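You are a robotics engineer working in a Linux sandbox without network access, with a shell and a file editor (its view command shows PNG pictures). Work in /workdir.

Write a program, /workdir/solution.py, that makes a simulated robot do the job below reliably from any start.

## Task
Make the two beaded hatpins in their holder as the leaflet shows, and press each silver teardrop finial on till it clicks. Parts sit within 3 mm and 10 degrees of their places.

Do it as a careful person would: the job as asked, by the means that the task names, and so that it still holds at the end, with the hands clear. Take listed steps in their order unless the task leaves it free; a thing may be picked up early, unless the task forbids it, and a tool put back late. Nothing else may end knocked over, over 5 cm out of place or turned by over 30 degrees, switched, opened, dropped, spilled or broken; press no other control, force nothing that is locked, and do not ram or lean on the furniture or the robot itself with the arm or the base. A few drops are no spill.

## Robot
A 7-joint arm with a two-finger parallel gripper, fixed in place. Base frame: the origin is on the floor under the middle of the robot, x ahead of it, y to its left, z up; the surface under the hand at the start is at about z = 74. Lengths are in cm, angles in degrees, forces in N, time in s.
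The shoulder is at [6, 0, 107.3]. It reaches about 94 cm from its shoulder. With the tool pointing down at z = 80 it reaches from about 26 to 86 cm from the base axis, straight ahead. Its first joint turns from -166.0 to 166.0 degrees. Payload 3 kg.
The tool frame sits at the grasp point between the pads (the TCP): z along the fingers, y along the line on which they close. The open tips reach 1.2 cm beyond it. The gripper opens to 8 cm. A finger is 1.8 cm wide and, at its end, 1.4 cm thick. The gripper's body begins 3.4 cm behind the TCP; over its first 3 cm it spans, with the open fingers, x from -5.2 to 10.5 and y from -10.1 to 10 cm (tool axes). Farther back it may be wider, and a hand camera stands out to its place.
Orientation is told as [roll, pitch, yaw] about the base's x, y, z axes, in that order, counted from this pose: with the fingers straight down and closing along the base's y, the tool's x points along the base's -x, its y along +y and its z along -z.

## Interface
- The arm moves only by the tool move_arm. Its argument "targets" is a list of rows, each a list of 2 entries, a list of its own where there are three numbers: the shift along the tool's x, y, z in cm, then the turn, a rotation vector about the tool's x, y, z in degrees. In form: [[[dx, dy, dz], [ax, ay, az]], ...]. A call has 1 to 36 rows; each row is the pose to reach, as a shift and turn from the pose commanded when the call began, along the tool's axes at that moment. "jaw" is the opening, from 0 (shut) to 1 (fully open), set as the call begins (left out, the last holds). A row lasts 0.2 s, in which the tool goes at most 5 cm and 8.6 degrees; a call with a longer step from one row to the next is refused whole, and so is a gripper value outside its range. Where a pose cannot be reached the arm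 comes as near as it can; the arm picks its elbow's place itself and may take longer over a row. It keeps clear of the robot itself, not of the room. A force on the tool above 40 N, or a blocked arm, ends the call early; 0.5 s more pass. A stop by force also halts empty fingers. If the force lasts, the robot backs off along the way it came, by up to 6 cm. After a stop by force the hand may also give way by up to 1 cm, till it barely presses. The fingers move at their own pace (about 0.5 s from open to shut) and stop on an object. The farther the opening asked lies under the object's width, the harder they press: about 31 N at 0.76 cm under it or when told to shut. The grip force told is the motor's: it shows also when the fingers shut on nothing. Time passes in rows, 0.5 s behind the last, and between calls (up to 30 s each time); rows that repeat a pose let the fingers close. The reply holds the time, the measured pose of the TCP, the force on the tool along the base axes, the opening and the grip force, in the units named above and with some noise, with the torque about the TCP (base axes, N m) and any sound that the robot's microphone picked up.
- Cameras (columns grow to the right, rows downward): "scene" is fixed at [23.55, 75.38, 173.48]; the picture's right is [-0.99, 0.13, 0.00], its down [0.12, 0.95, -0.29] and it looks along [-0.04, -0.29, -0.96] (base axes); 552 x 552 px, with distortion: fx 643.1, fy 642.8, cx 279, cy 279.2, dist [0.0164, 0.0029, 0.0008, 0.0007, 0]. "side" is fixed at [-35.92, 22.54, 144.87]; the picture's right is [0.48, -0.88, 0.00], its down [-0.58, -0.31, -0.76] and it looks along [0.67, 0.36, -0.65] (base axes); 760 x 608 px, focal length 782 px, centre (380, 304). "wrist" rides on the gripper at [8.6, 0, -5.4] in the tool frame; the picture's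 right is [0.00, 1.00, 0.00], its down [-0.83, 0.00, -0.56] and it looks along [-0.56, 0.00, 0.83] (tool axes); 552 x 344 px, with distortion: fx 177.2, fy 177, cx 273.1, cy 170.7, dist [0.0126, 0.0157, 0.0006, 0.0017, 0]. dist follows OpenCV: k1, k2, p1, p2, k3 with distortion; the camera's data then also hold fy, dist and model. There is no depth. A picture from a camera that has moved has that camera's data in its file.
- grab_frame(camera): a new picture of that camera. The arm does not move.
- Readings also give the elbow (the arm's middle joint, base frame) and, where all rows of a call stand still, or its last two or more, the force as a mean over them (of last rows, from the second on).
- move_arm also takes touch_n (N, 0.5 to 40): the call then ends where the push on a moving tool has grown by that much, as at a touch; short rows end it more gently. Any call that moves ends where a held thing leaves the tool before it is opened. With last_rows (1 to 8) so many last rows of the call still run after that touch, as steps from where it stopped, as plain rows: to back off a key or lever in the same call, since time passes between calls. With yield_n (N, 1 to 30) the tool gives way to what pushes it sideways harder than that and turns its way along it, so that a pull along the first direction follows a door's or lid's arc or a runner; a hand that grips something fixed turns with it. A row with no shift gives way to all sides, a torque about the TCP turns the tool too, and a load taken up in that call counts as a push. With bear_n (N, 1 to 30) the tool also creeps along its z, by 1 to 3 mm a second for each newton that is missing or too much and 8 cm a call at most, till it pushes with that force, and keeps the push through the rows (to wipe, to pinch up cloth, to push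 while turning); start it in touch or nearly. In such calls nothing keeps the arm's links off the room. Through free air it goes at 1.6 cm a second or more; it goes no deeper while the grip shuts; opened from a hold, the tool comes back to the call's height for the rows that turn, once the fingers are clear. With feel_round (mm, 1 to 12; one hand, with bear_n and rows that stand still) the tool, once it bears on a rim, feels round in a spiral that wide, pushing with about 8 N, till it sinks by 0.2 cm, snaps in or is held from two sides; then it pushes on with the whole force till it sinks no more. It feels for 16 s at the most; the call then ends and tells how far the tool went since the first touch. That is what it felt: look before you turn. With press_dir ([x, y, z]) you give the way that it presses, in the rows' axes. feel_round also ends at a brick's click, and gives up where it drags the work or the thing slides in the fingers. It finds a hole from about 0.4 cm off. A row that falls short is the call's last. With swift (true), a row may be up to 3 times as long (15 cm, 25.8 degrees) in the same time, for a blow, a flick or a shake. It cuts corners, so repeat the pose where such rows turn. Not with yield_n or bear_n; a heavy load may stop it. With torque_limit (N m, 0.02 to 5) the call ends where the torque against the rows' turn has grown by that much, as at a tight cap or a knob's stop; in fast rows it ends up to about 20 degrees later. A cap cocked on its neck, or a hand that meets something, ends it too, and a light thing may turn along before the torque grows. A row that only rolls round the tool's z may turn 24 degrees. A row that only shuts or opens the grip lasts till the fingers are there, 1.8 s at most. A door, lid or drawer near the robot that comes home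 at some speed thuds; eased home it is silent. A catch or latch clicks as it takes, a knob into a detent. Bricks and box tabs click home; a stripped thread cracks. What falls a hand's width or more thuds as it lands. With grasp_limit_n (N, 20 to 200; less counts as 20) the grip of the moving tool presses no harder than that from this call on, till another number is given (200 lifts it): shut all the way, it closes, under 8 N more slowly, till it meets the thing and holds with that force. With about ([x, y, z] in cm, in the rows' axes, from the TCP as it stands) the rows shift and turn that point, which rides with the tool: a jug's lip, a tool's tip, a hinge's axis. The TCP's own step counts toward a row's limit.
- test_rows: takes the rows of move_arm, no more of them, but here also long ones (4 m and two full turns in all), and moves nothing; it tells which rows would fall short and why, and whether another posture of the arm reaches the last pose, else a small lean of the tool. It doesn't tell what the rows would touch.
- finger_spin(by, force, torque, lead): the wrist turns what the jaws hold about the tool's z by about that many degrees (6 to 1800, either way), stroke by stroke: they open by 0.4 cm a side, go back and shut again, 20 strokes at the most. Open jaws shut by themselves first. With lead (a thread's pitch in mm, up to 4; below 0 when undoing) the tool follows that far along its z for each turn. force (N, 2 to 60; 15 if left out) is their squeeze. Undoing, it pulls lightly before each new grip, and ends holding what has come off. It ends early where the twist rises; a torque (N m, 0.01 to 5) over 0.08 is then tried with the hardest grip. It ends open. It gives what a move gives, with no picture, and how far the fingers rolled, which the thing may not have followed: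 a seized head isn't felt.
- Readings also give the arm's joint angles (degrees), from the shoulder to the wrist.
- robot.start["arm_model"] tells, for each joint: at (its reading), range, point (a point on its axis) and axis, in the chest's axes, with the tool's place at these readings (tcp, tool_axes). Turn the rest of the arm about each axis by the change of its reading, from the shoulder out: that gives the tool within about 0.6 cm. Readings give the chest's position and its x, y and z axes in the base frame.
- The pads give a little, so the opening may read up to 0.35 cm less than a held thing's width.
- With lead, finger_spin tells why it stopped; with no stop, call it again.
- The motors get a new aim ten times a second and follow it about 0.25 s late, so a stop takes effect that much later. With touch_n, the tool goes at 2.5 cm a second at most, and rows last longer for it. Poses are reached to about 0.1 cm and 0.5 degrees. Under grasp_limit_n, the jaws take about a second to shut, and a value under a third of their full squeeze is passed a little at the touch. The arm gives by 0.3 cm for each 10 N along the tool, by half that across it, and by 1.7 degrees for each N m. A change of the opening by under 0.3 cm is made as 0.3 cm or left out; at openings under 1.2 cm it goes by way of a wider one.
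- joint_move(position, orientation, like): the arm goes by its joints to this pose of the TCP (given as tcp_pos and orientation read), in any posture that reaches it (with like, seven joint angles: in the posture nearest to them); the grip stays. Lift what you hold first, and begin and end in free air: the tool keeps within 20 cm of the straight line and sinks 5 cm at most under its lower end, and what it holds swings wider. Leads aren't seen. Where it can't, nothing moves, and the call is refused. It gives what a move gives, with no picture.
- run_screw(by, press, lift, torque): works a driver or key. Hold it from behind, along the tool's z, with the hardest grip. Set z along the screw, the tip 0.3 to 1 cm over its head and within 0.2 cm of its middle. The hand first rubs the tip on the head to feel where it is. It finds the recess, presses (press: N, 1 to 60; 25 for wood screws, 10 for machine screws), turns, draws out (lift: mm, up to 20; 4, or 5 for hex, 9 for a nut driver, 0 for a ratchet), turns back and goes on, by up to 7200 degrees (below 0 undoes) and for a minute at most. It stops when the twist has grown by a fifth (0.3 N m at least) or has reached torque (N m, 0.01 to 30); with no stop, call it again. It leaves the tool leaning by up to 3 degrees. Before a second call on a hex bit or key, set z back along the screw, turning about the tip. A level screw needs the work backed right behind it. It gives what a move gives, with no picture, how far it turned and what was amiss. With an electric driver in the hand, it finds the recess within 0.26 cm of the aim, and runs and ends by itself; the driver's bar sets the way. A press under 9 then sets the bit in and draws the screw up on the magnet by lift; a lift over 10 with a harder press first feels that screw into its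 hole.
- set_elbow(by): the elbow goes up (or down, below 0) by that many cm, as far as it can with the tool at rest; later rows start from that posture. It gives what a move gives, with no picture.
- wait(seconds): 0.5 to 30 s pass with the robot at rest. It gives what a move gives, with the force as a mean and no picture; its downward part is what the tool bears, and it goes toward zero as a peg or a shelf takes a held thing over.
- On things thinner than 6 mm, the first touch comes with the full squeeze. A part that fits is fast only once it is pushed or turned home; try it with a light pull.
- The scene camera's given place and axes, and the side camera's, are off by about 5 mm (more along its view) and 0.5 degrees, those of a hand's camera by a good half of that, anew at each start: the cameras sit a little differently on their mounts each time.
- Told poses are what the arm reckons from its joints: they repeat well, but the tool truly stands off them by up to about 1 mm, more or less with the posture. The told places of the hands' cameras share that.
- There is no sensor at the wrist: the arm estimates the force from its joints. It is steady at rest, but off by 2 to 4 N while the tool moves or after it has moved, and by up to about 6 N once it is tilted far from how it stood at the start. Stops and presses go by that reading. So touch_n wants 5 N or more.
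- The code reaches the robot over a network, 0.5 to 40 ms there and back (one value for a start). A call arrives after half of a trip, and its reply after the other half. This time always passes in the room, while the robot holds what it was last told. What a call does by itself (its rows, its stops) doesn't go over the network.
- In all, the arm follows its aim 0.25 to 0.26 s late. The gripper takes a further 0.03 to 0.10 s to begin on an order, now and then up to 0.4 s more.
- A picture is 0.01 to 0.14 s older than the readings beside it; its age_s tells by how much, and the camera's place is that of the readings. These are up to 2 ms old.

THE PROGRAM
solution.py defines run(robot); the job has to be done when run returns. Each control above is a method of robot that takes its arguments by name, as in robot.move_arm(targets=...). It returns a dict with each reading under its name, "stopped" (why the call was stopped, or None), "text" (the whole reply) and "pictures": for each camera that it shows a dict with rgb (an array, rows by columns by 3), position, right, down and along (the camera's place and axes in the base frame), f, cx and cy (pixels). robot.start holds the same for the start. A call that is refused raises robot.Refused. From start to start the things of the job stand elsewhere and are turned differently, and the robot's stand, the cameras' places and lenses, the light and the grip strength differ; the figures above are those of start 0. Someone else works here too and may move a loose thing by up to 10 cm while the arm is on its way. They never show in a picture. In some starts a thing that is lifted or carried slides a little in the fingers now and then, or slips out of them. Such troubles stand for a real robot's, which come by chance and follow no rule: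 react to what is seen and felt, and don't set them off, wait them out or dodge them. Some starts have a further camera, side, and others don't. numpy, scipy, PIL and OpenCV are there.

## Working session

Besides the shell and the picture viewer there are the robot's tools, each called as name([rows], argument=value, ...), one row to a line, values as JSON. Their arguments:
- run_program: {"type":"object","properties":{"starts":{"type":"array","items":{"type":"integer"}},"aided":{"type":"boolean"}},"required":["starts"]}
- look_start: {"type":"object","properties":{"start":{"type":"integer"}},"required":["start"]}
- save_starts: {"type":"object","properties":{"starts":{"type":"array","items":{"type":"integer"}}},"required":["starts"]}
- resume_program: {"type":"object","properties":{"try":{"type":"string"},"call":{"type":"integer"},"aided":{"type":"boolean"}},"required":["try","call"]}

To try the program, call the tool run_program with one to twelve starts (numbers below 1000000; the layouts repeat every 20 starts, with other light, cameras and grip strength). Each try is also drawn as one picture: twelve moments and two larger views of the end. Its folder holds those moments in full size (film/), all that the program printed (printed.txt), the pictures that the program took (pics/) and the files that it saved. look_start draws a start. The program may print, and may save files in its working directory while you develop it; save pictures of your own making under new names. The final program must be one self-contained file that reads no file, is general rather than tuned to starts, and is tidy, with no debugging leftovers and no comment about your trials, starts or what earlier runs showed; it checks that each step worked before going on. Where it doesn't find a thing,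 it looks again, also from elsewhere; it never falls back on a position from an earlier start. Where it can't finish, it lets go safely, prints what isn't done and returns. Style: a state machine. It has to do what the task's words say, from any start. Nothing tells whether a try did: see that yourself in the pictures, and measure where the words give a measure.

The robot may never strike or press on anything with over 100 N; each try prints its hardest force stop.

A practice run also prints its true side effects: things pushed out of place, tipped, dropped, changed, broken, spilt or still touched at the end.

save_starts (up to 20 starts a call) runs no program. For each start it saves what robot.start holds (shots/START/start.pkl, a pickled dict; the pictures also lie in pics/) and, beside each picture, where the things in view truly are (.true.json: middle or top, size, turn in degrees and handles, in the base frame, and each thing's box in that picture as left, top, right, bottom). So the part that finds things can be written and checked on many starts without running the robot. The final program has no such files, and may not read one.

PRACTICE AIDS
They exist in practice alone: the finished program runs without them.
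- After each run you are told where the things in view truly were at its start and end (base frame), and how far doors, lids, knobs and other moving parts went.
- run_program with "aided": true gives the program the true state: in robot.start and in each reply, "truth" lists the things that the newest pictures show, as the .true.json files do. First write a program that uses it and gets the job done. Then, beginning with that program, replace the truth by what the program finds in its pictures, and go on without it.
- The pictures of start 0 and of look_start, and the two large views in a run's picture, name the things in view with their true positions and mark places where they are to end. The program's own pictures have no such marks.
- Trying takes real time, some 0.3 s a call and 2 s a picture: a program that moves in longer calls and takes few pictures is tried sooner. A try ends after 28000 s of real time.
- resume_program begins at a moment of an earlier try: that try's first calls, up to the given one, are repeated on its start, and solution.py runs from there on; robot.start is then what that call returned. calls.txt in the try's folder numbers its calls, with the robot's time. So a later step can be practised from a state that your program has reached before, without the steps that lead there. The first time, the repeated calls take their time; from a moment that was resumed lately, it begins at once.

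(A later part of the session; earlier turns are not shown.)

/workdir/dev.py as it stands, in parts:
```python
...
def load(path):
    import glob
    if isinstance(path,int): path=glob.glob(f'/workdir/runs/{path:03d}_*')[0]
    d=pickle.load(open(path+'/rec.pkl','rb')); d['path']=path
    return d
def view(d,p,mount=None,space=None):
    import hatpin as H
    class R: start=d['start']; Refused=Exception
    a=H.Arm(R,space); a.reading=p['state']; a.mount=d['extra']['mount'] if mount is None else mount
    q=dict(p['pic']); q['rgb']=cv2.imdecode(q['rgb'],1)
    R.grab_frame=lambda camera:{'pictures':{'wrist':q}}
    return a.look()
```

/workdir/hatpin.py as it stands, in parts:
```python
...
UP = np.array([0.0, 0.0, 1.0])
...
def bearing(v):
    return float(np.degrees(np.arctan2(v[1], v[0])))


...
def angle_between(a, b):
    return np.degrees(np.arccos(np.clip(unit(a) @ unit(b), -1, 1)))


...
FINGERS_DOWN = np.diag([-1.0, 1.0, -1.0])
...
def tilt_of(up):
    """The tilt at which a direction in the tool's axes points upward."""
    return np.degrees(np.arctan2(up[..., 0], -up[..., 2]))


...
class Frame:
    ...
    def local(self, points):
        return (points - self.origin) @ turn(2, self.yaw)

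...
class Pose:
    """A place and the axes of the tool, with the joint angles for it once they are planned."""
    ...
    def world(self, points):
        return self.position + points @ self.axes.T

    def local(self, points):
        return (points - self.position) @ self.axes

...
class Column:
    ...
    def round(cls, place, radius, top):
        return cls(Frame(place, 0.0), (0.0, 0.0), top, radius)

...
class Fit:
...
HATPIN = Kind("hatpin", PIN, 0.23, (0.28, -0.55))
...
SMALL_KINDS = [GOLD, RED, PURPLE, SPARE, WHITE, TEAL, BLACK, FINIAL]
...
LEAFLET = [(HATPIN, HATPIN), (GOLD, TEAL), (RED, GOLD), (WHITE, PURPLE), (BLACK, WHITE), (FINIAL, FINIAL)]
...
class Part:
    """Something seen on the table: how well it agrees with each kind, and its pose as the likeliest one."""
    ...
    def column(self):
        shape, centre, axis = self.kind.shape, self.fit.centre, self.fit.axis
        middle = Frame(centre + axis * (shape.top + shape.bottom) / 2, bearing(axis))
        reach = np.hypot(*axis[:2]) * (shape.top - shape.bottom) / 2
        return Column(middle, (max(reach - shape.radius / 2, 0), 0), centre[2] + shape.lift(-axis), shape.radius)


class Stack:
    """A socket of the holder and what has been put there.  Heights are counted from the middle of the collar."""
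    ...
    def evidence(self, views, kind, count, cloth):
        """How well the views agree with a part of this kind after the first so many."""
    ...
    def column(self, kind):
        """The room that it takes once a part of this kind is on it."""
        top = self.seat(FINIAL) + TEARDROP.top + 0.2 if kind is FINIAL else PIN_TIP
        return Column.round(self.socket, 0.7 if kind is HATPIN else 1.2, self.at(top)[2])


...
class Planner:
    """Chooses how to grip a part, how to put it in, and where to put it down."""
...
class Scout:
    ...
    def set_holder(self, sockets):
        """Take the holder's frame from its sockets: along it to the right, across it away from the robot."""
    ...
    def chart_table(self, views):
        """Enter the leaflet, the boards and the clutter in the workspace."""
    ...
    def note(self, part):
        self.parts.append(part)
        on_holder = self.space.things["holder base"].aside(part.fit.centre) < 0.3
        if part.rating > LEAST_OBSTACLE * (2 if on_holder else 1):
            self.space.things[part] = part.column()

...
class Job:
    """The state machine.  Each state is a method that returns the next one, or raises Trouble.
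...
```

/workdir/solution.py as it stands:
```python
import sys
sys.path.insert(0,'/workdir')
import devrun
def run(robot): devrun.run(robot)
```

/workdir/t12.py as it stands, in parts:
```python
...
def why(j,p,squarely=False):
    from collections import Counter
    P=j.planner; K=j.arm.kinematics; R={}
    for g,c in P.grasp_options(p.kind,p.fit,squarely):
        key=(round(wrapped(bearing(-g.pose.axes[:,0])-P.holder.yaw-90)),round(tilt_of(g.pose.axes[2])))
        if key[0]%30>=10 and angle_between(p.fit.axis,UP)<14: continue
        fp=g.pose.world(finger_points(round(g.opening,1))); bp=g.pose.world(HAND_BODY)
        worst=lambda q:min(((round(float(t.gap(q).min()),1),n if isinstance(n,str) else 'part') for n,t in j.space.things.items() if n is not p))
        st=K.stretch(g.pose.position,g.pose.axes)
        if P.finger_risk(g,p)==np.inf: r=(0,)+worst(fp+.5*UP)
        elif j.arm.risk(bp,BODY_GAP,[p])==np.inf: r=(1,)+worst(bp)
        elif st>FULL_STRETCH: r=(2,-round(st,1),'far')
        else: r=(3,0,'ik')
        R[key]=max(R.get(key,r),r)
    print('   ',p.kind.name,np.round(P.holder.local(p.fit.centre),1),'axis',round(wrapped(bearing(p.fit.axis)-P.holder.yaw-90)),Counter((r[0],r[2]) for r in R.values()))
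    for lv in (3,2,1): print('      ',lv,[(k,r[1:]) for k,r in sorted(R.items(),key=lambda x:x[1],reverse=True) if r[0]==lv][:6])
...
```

run_program(starts=[0,13], aided=true)

```text
start 0: the program ran to its end; ended at 960 s after 619 calls; force stops 0; side effects: none; picture: runs/011_start0/film.png
truly, at the start (base frame, cm): hatpin middle [41.5, 53.3, 80.8], turned 119.0 degrees; fluted bead middle [24.4, 49.8, 74.4], turned 83.0 degrees; faceted bead middle [29.2, 45.9, 75.0], turned -8.0 degrees; glass pearl middle [14.8, 66.1, 74.7], turned -19.0 degrees; barrel bead middle [25.8, 39.8, 74.8], turned 153.0 degrees; hatpin middle [46.4, 56.0, 80.8], turned 119.0 degrees; barrel bead middle [0.0, 72.2, 74.8], turned -6.0 degrees; fluted bead middle [8.1, 42.0, 74.4], turned 149.0 degrees; faceted bead middle [1.9, 60.4, 75.8], turned -19.0 degrees; glass pearl middle [19.1, 48.7, 74.7], turned -90.0 degrees; teardrop finial middle [52.4, 47.3, 75.4], turned 9.0 degrees; teardrop finial middle [24.9, 66.1, 74.6], turned -176.0 degrees; hatpin holder middle [24.5, 58.5, 76.8], turned 0.0 degrees; bead board middle [4.5, 57.0, 74.6], turned 0.0 degrees; spare green bead middle [-0.5, 56.5, 75.8], turned 90.0 degrees; pin board middle [45.7, 51.8, 75.8], turned 29.0 degrees
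truly, at the end (base frame, cm): hatpin middle [20.9, 58.5, 81.4], turned 151.0 degrees; fluted bead middle [28.0, 58.6, 82.5], turned 83.0 degrees; faceted bead middle [20.9, 58.5, 82.4], turned 53.0 degrees; glass pearl middle [20.9, 58.5, 84.1], turned -4.0 degrees; barrel bead middle [20.9, 58.5, 85.6], turned -176.0 degrees; hatpin middle [28.1, 58.5, 81.4], turned 131.0 degrees; barrel bead middle [28.1, 58.6, 81.3], turned -91.0 degrees; fluted bead middle [20.8, 58.5, 80.9], turned 152.0 degrees; faceted bead middle [28.0, 58.5, 84.0], turned -50.0 degrees; glass pearl middle [28.1, 58.6, 85.7], turned -80.0 degrees; teardrop finial middle [20.9, 58.5, 87.4], turned -83.0 degrees; teardrop finial middle [24.9, 66.1, 74.6], turned -176.0 degrees; pin board middle [45.7, 51.7, 75.8], turned 30.0 degrees; hatpin holder middle [24.5, 58.5, 76.8], turned 0.0 degrees; hatpin leaflet middle [23.9, 81.1, 87.3], turned -2.0 degrees; bead board middle [4.5, 57.0, 74.6], turned 0.0 degrees
Trouble: the robot refused a move (it found no way there; nothing moved).
Trouble: the fingers cannot get at the silver finial.
Trouble: the silver finial is not where it was seen.
Trouble: the silver finial is not where it was seen.
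Trouble: the silver finial is not where it was seen.
Trouble: the silver finial is not where it was seen.
Trouble: the silver finial is not where it was seen.
Trouble: the silver finial is not where it was seen.
Trouble: the silver finial is not where it was seen.
Not done: silver finial of the right hatpin
cpu 75 pics 175

start 13: the program ran to its end; ended at 740 s after 474 calls; force stops 0; side effects: none; picture: runs/011_start13/film.png
truly, at the start (base frame, cm): hatpin middle [39.2, 50.6, 80.8], turned 107.0 degrees; fluted bead middle [26.7, 49.2, 74.4], turned 14.0 degrees; faceted bead middle [37.2, 63.1, 75.0], turned -50.0 degrees; glass pearl middle [2.1, 49.7, 75.5], turned 64.0 degrees; barrel bead middle [15.9, 65.8, 74.8], turned 164.0 degrees; hatpin middle [44.5, 52.3, 80.8], turned 107.0 degrees; barrel bead middle [17.1, 37.9, 74.8], turned -58.0 degrees; fluted bead middle [15.3, 51.2, 74.4], turned 173.0 degrees; faceted bead middle [-0.6, 68.9, 75.0], turned 56.0 degrees; glass pearl middle [18.6, 46.1, 74.7], turned -60.0 degrees; teardrop finial middle [30.0, 40.7, 74.6], turned 113.0 degrees; teardrop finial middle [51.6, 69.4, 74.6], turned -119.0 degrees; pin board middle [43.0, 48.2, 75.8], turned 17.0 degrees; hatpin holder middle [24.5, 58.5, 76.8], turned 0.0 degrees; bead board middle [4.5, 57.0, 74.6], turned 0.0 degrees
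truly, at the end (base frame, cm): hatpin middle [20.9, 58.5, 81.4], turned 130.0 degrees; fluted bead middle [20.9, 58.5, 80.9], turned 35.0 degrees; faceted bead middle [20.9, 58.6, 82.4], turned -32.0 degrees; glass pearl middle [20.9, 58.5, 84.1], turned 64.0 degrees; barrel bead middle [20.9, 58.4, 85.6], turned 174.0 degrees; hatpin middle [28.1, 58.5, 81.4], turned 122.0 degrees; barrel bead middle [28.1, 58.6, 81.3], turned -47.0 degrees; fluted bead middle [28.1, 58.5, 82.5], turned -177.0 degrees; faceted bead middle [28.1, 58.5, 84.0], turned 27.0 degrees; glass pearl middle [28.0, 58.5, 85.7], turned -39.0 degrees; teardrop finial middle [28.1, 58.5, 87.4], turned -68.0 degrees; teardrop finial middle [20.9, 58.5, 87.4], turned -80.0 degrees; hatpin holder middle [24.5, 58.5, 76.8], turned 0.0 degrees; hatpin leaflet middle [20.2, 82.1, 87.3], turned 0.0 degrees; pin board middle [42.9, 48.2, 75.8], turned 17.0 degrees; bead board middle [4.4, 57.0, 74.6], turned 0.0 degrees
Both hatpins are made.
cpu 28 pics 109
```

View /workdir/runs/011_start13/film.png

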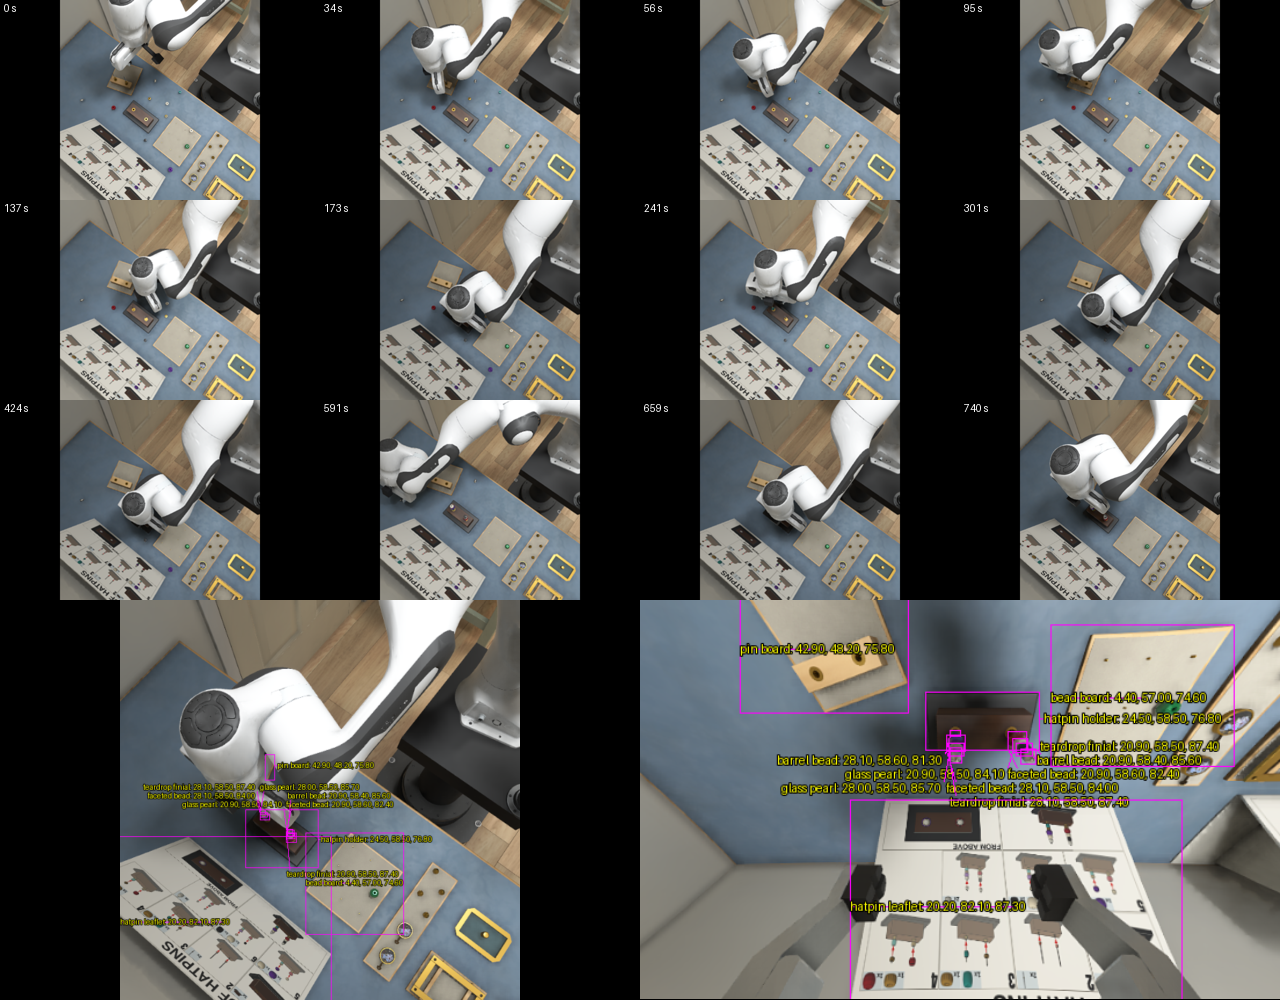

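```bash
cd /workdir; cat > an.py <<'E'
"""an.py RUN [from] : one line per state"""
import sys,glob; sys.path.insert(0,'/workdir')
from hatpin import *; import dev
np.set_printoptions(precision=2,suppress=True,linewidth=220)
TN={'gold fluted bead':'fluted bead','red faceted bead':'faceted bead','purple faceted bead':'faceted bead','glass pearl':'glass pearl','teal barrel bead':'barrel bead','black barrel bead':'barrel bead','silver finial':'teardrop finial','hatpin':'hatpin'}
KINDS={k.name:k for k in SMALL_KINDS+[HATPIN]}
def tool(st): return Pose(np.array(st['tcp_pos']),Rotation.from_euler('xyz',st['orientation'],degrees=True).as_matrix()@FINGERS_DOWN)
def offset(d):
    for p in d['pics']:
        for t in p['truth'] or []:
            if 'holder' in t['name']: return np.array(t['centre'])+[0,0,2.8]-d['extra']['sockets'].mean(0)
    return np.zeros(3)
def near(p,name,place):
    c=[t for t in p['truth'] or [] if t['name']==name]
    return min(c,key=lambda t:np.linalg.norm(np.array(t['centre'])-place)) if c else None
def lines(d,only=None):
    off=offset(d); E=d['extra']['ev']
    for i,e in enumerate(E):
        L=[l for l in d['log'] if e['n0']<l['n']<=e['n1']]; P=[p for p in d['pics'] if p['tag']==i]; s=''
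        k=KINDS.get(e['kind']); mid=(k.shape.top+k.shape.bottom)/2 if k else 0
        if only and e['state'] not in only and 'trouble' not in e: continue
        if e['state']=='choose_part' and e['grasp'] and 'trouble' not in e:
            f=e['part']['fit']; t=near(P[-1],TN[e['kind']],f['centre']); g=e['grasp']; A=g['pose']['axes']
            s=f"sc {f['score']:.2f} ld {f['lead']:.2f} lean {angle_between(f['axis'],UP):.0f}"+(f"/{t['tilt']} err {f['centre']+mid*f['axis']+off-t['centre']}" if t else '')+f" y{bearing(-A[:,0]):.0f} t{tilt_of(A[2]):.0f} p{tilt_of(g['held']['axis']):.0f} g{g['held']['centre'][[0,2]]} {'' if e['direct'] else 'MOVE'}"
        if e['state']=='pick_up' and L: s=f"open {L[-1]['r']['opening']} held {e['held'] and e['held']['centre']}"
        if e['state']=='aim' and 'trouble' not in e:
            h,m=e['held'],e['measured']; T=[]
            for p in P:
                tp=tool(p['state']); t=near(p,TN[e['kind']],tp.world(h['centre']+mid*h['axis']))
                if t: T.append(tp.local(np.array(t['centre'])-off)-h['centre']-mid*h['axis'])
            s=f"meas {m['centre']-h['centre']} a{tilt_of(m['axis'])-tilt_of(h['axis']):.1f},{np.degrees(m['axis'][1]):.1f} sc {m['score']:.2f} true {np.mean(T,0) if T else ''} tl {t and t['tilt']}"
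            pin=e['pins'][e['stack'][0]=='r']; s+=f" pin {pin['score']:.2f} {pin['axis'][:2]*7}"
        if e['state'] in('put_in','press','put_down'):
            s=' '.join(f"{l['r']['tcp_pos'][2]}:{l['r']['ft_force'][2]:.0f}{'!' if l['r']['stopped'] else ''}{l['r'].get('heard','')}" for l in L if 'touch_n' in l['kw'] or 'jaw' in l['kw'] or abs(l['r']['ft_force'][2])>5)
        print(i,e['state'],(e['kind'] or '')[:6],f"n{e['n0']} p{len(P)}",s,e.get('trouble',''))
if __name__=='__main__':
    d=dev.load(glob.glob('runs/'+sys.argv[1])[0]); lines(d,sys.argv[2].split(',') if len(sys.argv)>2 else None)
E
python3 an.py 011_start13 choose_part,aim,put_in,press,put_down
```

```text
3 choose_part hatpin n30 p3 sc 0.05 ld inf lean 1/2 err [-0.14  0.08  0.05] y60 t5 p6 g[-0.49  4.77]  
5 aim hatpin n46 p2 meas [-0.    0.02  0.05] a0.2,-0.3 sc 0.17 true [-0.01  0.   -0.02] tl 0 pin 0.00 [0. 0.] 
6 put_in hatpin n51 p0 84.8:4 84.8:0 
8 choose_part hatpin n62 p3 sc 0.18 ld inf lean 2/2 err [-0.12  0.06  0.05] y50 t5 p6 g[-0.48  4.77]  
10 aim hatpin n75 p2 meas [-0.    0.04  0.04] a0.3,0.6 sc 0.22 true [ 0.01 -0.02 -0.02] tl 1 pin 0.00 [0. 0.] 
11 put_in hatpin n80 p0 84.7:0! 84.71:0 
13 choose_part gold f n95 p3 sc 0.47 ld 0.21 lean 0/0 err [-0.05  0.06  0.05] y70 t0 p0 g[0.   0.85]  
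15 aim gold f n109 p2 meas [ 0.    0.06 -0.02] a3.9,-0.0 sc 0.44 true [0.03 0.02 0.04] tl 0 pin 0.22 [ 0.05 -0.06] 
16 put_in gold f n114 p0 85.66:2 85.66:2 
18 choose_part teal b n130 p3 sc 0.42 ld 0.34 lean 0/0 err [-0.01 -0.    0.  ] y80 t5 p5 g[0.   0.58]  
20 aim teal b n145 p2 meas [ 0.    0.06 -0.02] a2.6,-0.0 sc 0.36 true [-0.01  0.03  0.  ] tl 0 pin 0.26 [ 0.05 -0.14] 
21 put_in teal b n150 p0 85.83:2 85.81:0 
23 choose_part red fa n165 p3 sc 0.44 ld 0.26 lean 0/0 err [0.01 0.04 0.  ] y70 t5 p5 g[0.   0.38]  
25 aim red fa n187 p2 meas [ 0.    0.06 -0.04] a4.6,7.0 sc 0.39 true [-0.01 -0.03  0.03] tl 0 pin 0.19 [-0.07  0.11] 
26 put_in red fa n192 p0 85.75:1 85.75:1 
28 choose_part gold f n208 p3 sc 0.49 ld 0.20 lean 0/0 err [-0.04  0.    0.05] y90 t0 p0 g[0.   0.85]  
30 aim gold f n227 p2 meas [ 0.    0.06 -0.02] a6.5,0.0 sc 0.39 true [ 0.02 -0.03  0.03] tl 0 pin 0.27 [-0.17  0.16] 
31 put_in gold f n232 p0 85.75:1 85.75:1 
33 choose_part glass  n249 p3 sc 0.65 ld 0.28 lean 0/0 err [-0.01  0.01  0.  ] y90 t5 p5 g[-0.28  0.65]  
35 aim glass  n263 p2 meas [0.   0.06 0.  ] a0.0,0.0 sc 0.41 true [0.03 0.02 0.01] tl 0 pin 0.12 [-0.11  0.26] 
36 put_in glass  n268 p0 85.8:1 85.82:1 
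38 choose_part purple n281 p3 sc 0.36 ld 0.22 lean 3/0 err [-0.01 -0.01  0.02] y90 t0 p3 g[0.  0.3]  
40 aim purple n294 p2 meas [0.   0.04 0.  ] a0.0,0.0 sc 0.35 true [ 0.03  0.03 -0.01] tl 3 pin 0.18 [ 0.01 -0.  ] 
41 put_in purple n299 p0 85.79:0 85.78:1 
43 choose_part black  n311 p3 sc 0.34 ld 0.23 lean 3/0 err [0.03 0.04 0.02] y80 t5 p8 g[0.   0.55]  
45 aim black  n332 p2 meas [-0.    0.08  0.04] a0.0,-2.6 sc 0.44 true [ 0.04 -0.01  0.02] tl 3 pin 0.19 [-0.17  0.16] 
46 put_in black  n337 p0 86.24:2 86.27:1 
48 choose_part glass  n350 p3 sc 0.74 ld 0.28 lean 0/0 err [-0.02 -0.02  0.  ] y70 t5 p5 g[0.   0.68]  
50 aim glass  n362 p2 meas [-0.    0.06  0.02] a0.0,0.0 sc 0.33 true [-0.02 -0.   -0.01] tl 1 pin 0.11 [-0.04  0.17] 
51 put_in glass  n367 p0 86.56:2 86.56:2 
53 choose_part silver n377 p3 sc 0.42 ld 0.10 lean 90/90 err [ 0.06  0.04 -0.02] y-117 t15 p-75 g[0.28 1.02]  
55 aim silver n391 p2 meas [0.   0.04 0.  ] a1.8,1.8 sc 0.11 true [ 0.17 -0.02 -0.16] tl 0 pin 0.21 [-0.05  0.16] 
56 put_in silver n397 p0 87.64:4! 87.59:4 
58 press silver n412 p0 92.49:-1 89.75:2! 89.73:6 89.71:10 89.7:11 89.58:12snap 90.52:-1 
59 choose_part silver n424 p3 sc 0.45 ld 0.15 lean 90/90 err [ 0.03  0.03 -0.02] y115 t10 p-80 g[0.28 0.92]  
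61 aim silver n438 p2 meas [ 0.01  0.04 -0.04] a1.8,1.8 sc 0.15 true [ 0.13 -0.03 -0.16] tl 2 pin 0.07 [0.04 0.28] 
62 put_in silver n444 p0 87.64:3! 87.63:2 
64 press silver n459 p0 92.48:1 89.74:1! 89.73:5 89.73:6 89.72:10 89.69:11 89.61:14snap 91.43:-1 
```

```bash
cd /workdir; ls -l --time-style=full-iso runs/011_start0/{solution.py,rec.pkl,film.png} runs/011_start13/{rec.pkl,film.png} | cut -c30-; python3 an.py 011_start0 choose_part,put_in,press,put_down,aim | grep -v 'aim [gtrpb]\|put_in [gtrpb]' | cut -c1-190; grep -n -i -B2 -A1 refus runs/011_start0/calls.txt | cut -c1-260
```

```text
3341 1970-01-01 00:00:00.000000000 +0000 runs/011_start0/film.png
8689 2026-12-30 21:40:46.177539215 +0000 runs/011_start0/rec.pkl
  89 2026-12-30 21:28:58.023955365 +0000 runs/011_start0/solution.py
0551 1970-01-01 00:00:00.000000000 +0000 runs/011_start13/film.png
3801 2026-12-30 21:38:10.189532635 +0000 runs/011_start13/rec.pkl
3 choose_part hatpin n30 p3 sc 0.21 ld inf lean 1/2 err [-0.04  0.08  0.05] y60 t5 p6 g[-0.49  4.77]  
5 aim hatpin n46 p2 meas [-0.01 -0.02  0.12] a0.0,0.0 sc 0.21 true [-0.03  0.04  0.04] tl 0 pin 0.00 [0. 0.] 
6 put_in hatpin n51 p0 84.73:5 84.73:1 
8 choose_part hatpin n61 p3 sc 0.30 ld inf lean 1/2 err [0.01 0.11 0.05] y50 t5 p6 g[-0.45  4.78]  
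10 aim hatpin n74 p2 meas [-0.01  0.04  0.07] a0.0,0.2 sc 0.34 true [0.06 0.02 0.08] tl 1 pin 0.00 [0. 0.] 
11 put_in hatpin n79 p0 84.81:1! 84.81:1 
13 choose_part gold f n94 p3 sc 0.50 ld 0.24 lean 0/0 err [ 0.08 -0.04  0.05] y90 t5 p5 g[0.   0.93]  
18 choose_part teal b n128 p3 sc 0.54 ld 0.42 lean 0/0 err [ 0.06 -0.02  0.  ] y-170 t20 p20 g[0.   0.78]  
23 choose_part red fa n167 p3 sc 0.45 ld 0.23 lean 0/0 err [0.02 0.06 0.  ] y60 t5 p5 g[0.   0.38]  
28 choose_part gold f n200 p3 sc 0.54 ld 0.28 lean 0/0 err [0.06 0.04 0.05] y90 t0 p0 g[0.   0.85]  
33 choose_part glass  n236 p3 sc 0.84 ld 0.29 lean 0/0 err [ 0.01 -0.05  0.  ] y80 t0 p0 g[0.28 0.6 ]  
38 choose_part purple n273 p3 sc 0.46 ld 0.28 lean 0/0 err [ 0.02 -0.03  0.  ] y90 t5 p5 g[0.   0.38]  
43 choose_part black  n304 p3 sc 0.45 ld 0.35 lean 3/0 err [0.12 0.02 0.02] y60 t5 p8 g[0.   0.55]  
48 choose_part glass  n338 p3 sc 0.86 ld 0.33 lean 0/0 err [-0.    0.01  0.  ] y80 t5 p5 g[0.   0.68]  
53 choose_part silver n369 p3 sc 0.46 ld 0.16 lean 90/90 err [-0.03  0.1  -0.02] y5 t10 p-80 g[0.28 0.92]  
55 aim silver n383 p0  the robot refused a move (it found no way there; nothing moved)
57 put_down silver n384 p0 75.3:1! 75.3:1 77.32:-2 
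58 choose_part silver n389 p3 sc 0.47 ld 0.17 lean 90/90 err [ 0.06  0.06 -0.02] y72 t10 p-80 g[0.28 0.92]  
60 aim silver n401 p2 meas [-0.01  0.02  0.04] a-3.3,-1.8 sc 0.17 true [ 0.19  0.03 -0.22] tl 0 pin 0.14 [-0.04  0.23] 
61 put_in silver n406 p0 87.62:2! 87.61:1 
63 press silver n421 p0 92.51:-0 89.69:3! 89.67:7 89.66:9 89.65:13 89.64:16 89.63:18 89.58:19 89.53:22snap 89.55:5 90.4:-1 
64 choose_part silver n439 p3  the fingers cannot get at the silver finial
67 choose_part silver n462 p3  the silver finial is not where it was seen
70 choose_part silver n486 p5  the silver finial is not where it was seen
73 choose_part silver n516 p3  the silver finial is not where it was seen
76 choose_part silver n537 p3  the silver finial is not where it was seen
79 choose_part silver n559 p5  the silver finial is not where it was seen
82 choose_part silver n589 p3  the silver finial is not where it was seen
85 choose_part silver n612 p3  the silver finial is not where it was seen
```

```bash
cd /workdir; cat > t13.py <<'E'
# evidence of the verification pictures: true part, and the next part (absent)
from an import *
def rebuild(d,upto=None):
    class R: start=d['start']; Refused=Exception
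    j=Job(R); j.scout.set_holder(d['extra']['sockets']); j.arm.mount=d['extra']['mount']; E=d['extra']['ev']
    i=[i for i,e in enumerate(E) if e['state']=='survey'][0]
    j.scout.chart_table([dev.view(d,p,space=j.space) for p in d['pics'] if p['tag']==i]); j.space.floor=j.space.table
    j.planner=Planner(j.arm,j.scout.holder); j.stacks=[Stack(s,k) for s,k in zip(('left','right'),j.scout.sockets)]
    for i,e in enumerate(E[:upto] if upto else []):
        if e['state']=='verify' and 'trouble' not in e:
            s=j.stacks[e['stack'][0]=='r']; s.kinds.append(KINDS[e['kind']]); j.space.things[s.name]=s.column(s.kinds[-1]); s.pin=Fit(**e['pins'][e['stack'][0]=='r'])
    if upto:
        for n,r,c in E[upto]['parts']:
            if np.linalg.norm(c-E[upto]['part']['fit']['centre'])>.01: j.scout.note(Part({KINDS[n]:r},Fit(c,UP)))
        j.part=Part({KINDS[E[upto]['kind']]:1.},Fit(**E[upto]['part']['fit'])); j.scout.note(j.part)
    return j
if __name__=='__main__':
  T={};N={}
  for path in sum((sorted(glob.glob('runs/'+a)) for a in sys.argv[1:]),[]):
    d=dev.load(path); j=rebuild(d)
    for i,e in enumerate(d['extra']['ev']):
        side=e['stack'] and e['stack'][0]=='r'; V=[dev.view(d,p,space=j.space) for p in d['pics'] if p['tag']==i] if e['state'] in('verify','aim') else []
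        if e['state']=='aim' and e['kind']=='hatpin' and V: N.setdefault('hatpin',[]).append(0)
        if e['state']!='verify' or 'trouble' in e: continue
        s=j.stacks[side]; k=KINDS[e['kind']]; s.pin=Fit(**e['pins'][side]); n=len(s.kinds); j.space.things[s.name]=s.column(k)
        if k is HATPIN and not side: N.setdefault('hatpin',[]).append(j.stacks[1].evidence(V,k,0,e['cloth']))
        T.setdefault((side,k.name),[]).append(s.evidence(V,k,n,e['cloth'])); s.kinds.append(k)
        if n<5: nk=LEAFLET[n+1][side]; N.setdefault((side,nk.name),[]).append(s.evidence(V,nk,n+1,e['cloth']))
  for k in T:
    n=N.get(k,N['hatpin']); print(k,len(T[k]),'true',np.percentile(T[k],[0,20,50]),'null',np.percentile(n,[50,80,100]))
E
python3 t13.py '011_*'; sed -i 's/P.grasp_options(p.kind,p.fit,squarely)/P.grasp_options(p.kind,p.fit,squarely)/' t12.py; python3 - <<'E'
from t13 import *; from t12 import why
d=dev.load('runs/011_start0'); j=rebuild(d,64); why(j,j.part); print(j.scout.holder.local(j.space.things['leaflet'].frame.origin))
E
```

```text
(False, 'hatpin') 2 true [0.34 0.37 0.42] null [0. 0. 0.]
(True, 'hatpin') 2 true [0.4  0.42 0.45] null [0. 0. 0.]
(False, 'gold fluted bead') 2 true [0.29 0.31 0.32] null [0.03 0.04 0.05]
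(True, 'teal barrel bead') 2 true [0.4  0.42 0.46] null [-0.39 -0.37 -0.37]
(False, 'red faceted bead') 2 true [0.34 0.36 0.4 ] null [-0.43 -0.4  -0.38]
(True, 'gold fluted bead') 2 true [0.46 0.47 0.5 ] null [-0.37 -0.36 -0.36]
(False, 'glass pearl') 2 true [0.4  0.43 0.48] null [-0.09 -0.08 -0.08]
(True, 'purple faceted bead') 2 true [0.43 0.43 0.43] null [-0.43 -0.43 -0.43]
(False, 'black barrel bead') 2 true [0.46 0.49 0.53] null [-0.07 -0.07 -0.06]
(True, 'glass pearl') 2 true [0.47 0.48 0.5 ] null [-0.06 -0.05 -0.05]
(False, 'silver finial') 2 true [0.31 0.33 0.36] null [-0.02 -0.01  0.  ]
(True, 'silver finial') 1 true [0.19 0.19 0.19] null [-0.05 -0.04 -0.04]
    silver finial [0.9 7.7 0.6] axis 95 Counter({(0, 'part'): 127, (1, 'holder'): 6, (1, 'right hatpin'): 3, (1, 'leaflet'): 2})
       3 []
       2 []
       1 [((35, 5), (-0.6, 'right hatpin')), ((-145, 0), (-0.6, 'holder')), ((35, 0), (-0.6, 'holder')), ((35, 10), (-0.7, 'right hatpin')), ((35, 15), (-0.7, 'right hatpin')), ((-145, 5), (-0.8, 'holder'))]
[-0.8  12.84  0.  ]
```

```bash
cd /workdir; python3 - <<'E'
from t13 import *
for st in (0,13):
  d=dev.load(f'runs/011_start{st}'); j=rebuild(d); E=d['extra']['ev']
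  for i in (2,66,69) if st==0 else (2,):
    print(i,[(n.split()[0],float(r),np.round(j.scout.holder.local(c),1).tolist()) for n,r,c in E[i]['parts'] if r<.4])
E
```

```text
2 [('silver', 0.20000000298023224, [0.9, 7.8, 0.6]), ('silver', 0.12, [22.9, 2.1, 0.6]), ('glass', 0.17000000178813934, [0.7, 7.3, 0.7]), ('silver', 0.14000000059604645, [-6.7, 3.4, 2.2]), ('silver', 0.14, [7.1, -3.6, 0.6]), ('black', 0.08, [6.0, 1.3, 2.3])]
66 [('silver', 0.2199999988079071, [0.7, 7.8, 0.6]), ('silver', 0.09, [7.3, 3.3, 0.6]), ('gold', 0.17000000178813934, [-43.6, -11.8, 0.7]), ('silver', 0.07000000029802322, [7.4, -3.0, 2.2]), ('glass', 0.07999999821186066, [-7.1, -1.9, 2.4]), ('silver', 0.13, [-7.2, -3.5, 0.6]), ('silver', 0.1, [7.3, -0.6, 0.6])]
69 [('silver', 0.20000000298023224, [0.8, 7.7, 0.6]), ('silver', 0.12999999523162842, [7.8, -2.3, 2.2]), ('silver', 0.09000000357627869, [6.7, -1.0, 2.2]), ('silver', 0.07000000029802322, [-5.6, 2.7, 2.2]), ('silver', 0.17, [7.1, 3.5, 0.6]), ('black', 0.05999999865889549, [-3.6, 2.5, 2.4]), ('silver', 0.17, [22.7, 1.7, 1.4]), ('silver', 0.14, [22.9, 2.1, 0.6]), ('silver', 0.05999999865889549, [5.5, 3.3, 2.2])]
2 [('spare', 0.38999998569488525, [-25.0, -1.9, 1.8]), ('purple', 0.3499999940395355, [-25.1, 10.4, 1.0]), ('glass', 0.17000000178813934, [5.8, -17.9, 0.7]), ('silver', 0.15, [7.0, -3.7, 0.6]), ('silver', 0.09000000357627869, [-6.6, 3.5, 2.2]), ('black', 0.07, [6.0, -1.4, 2.3]), ('silver', 0.06, [-7.3, 2.9, 0.6])]
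```

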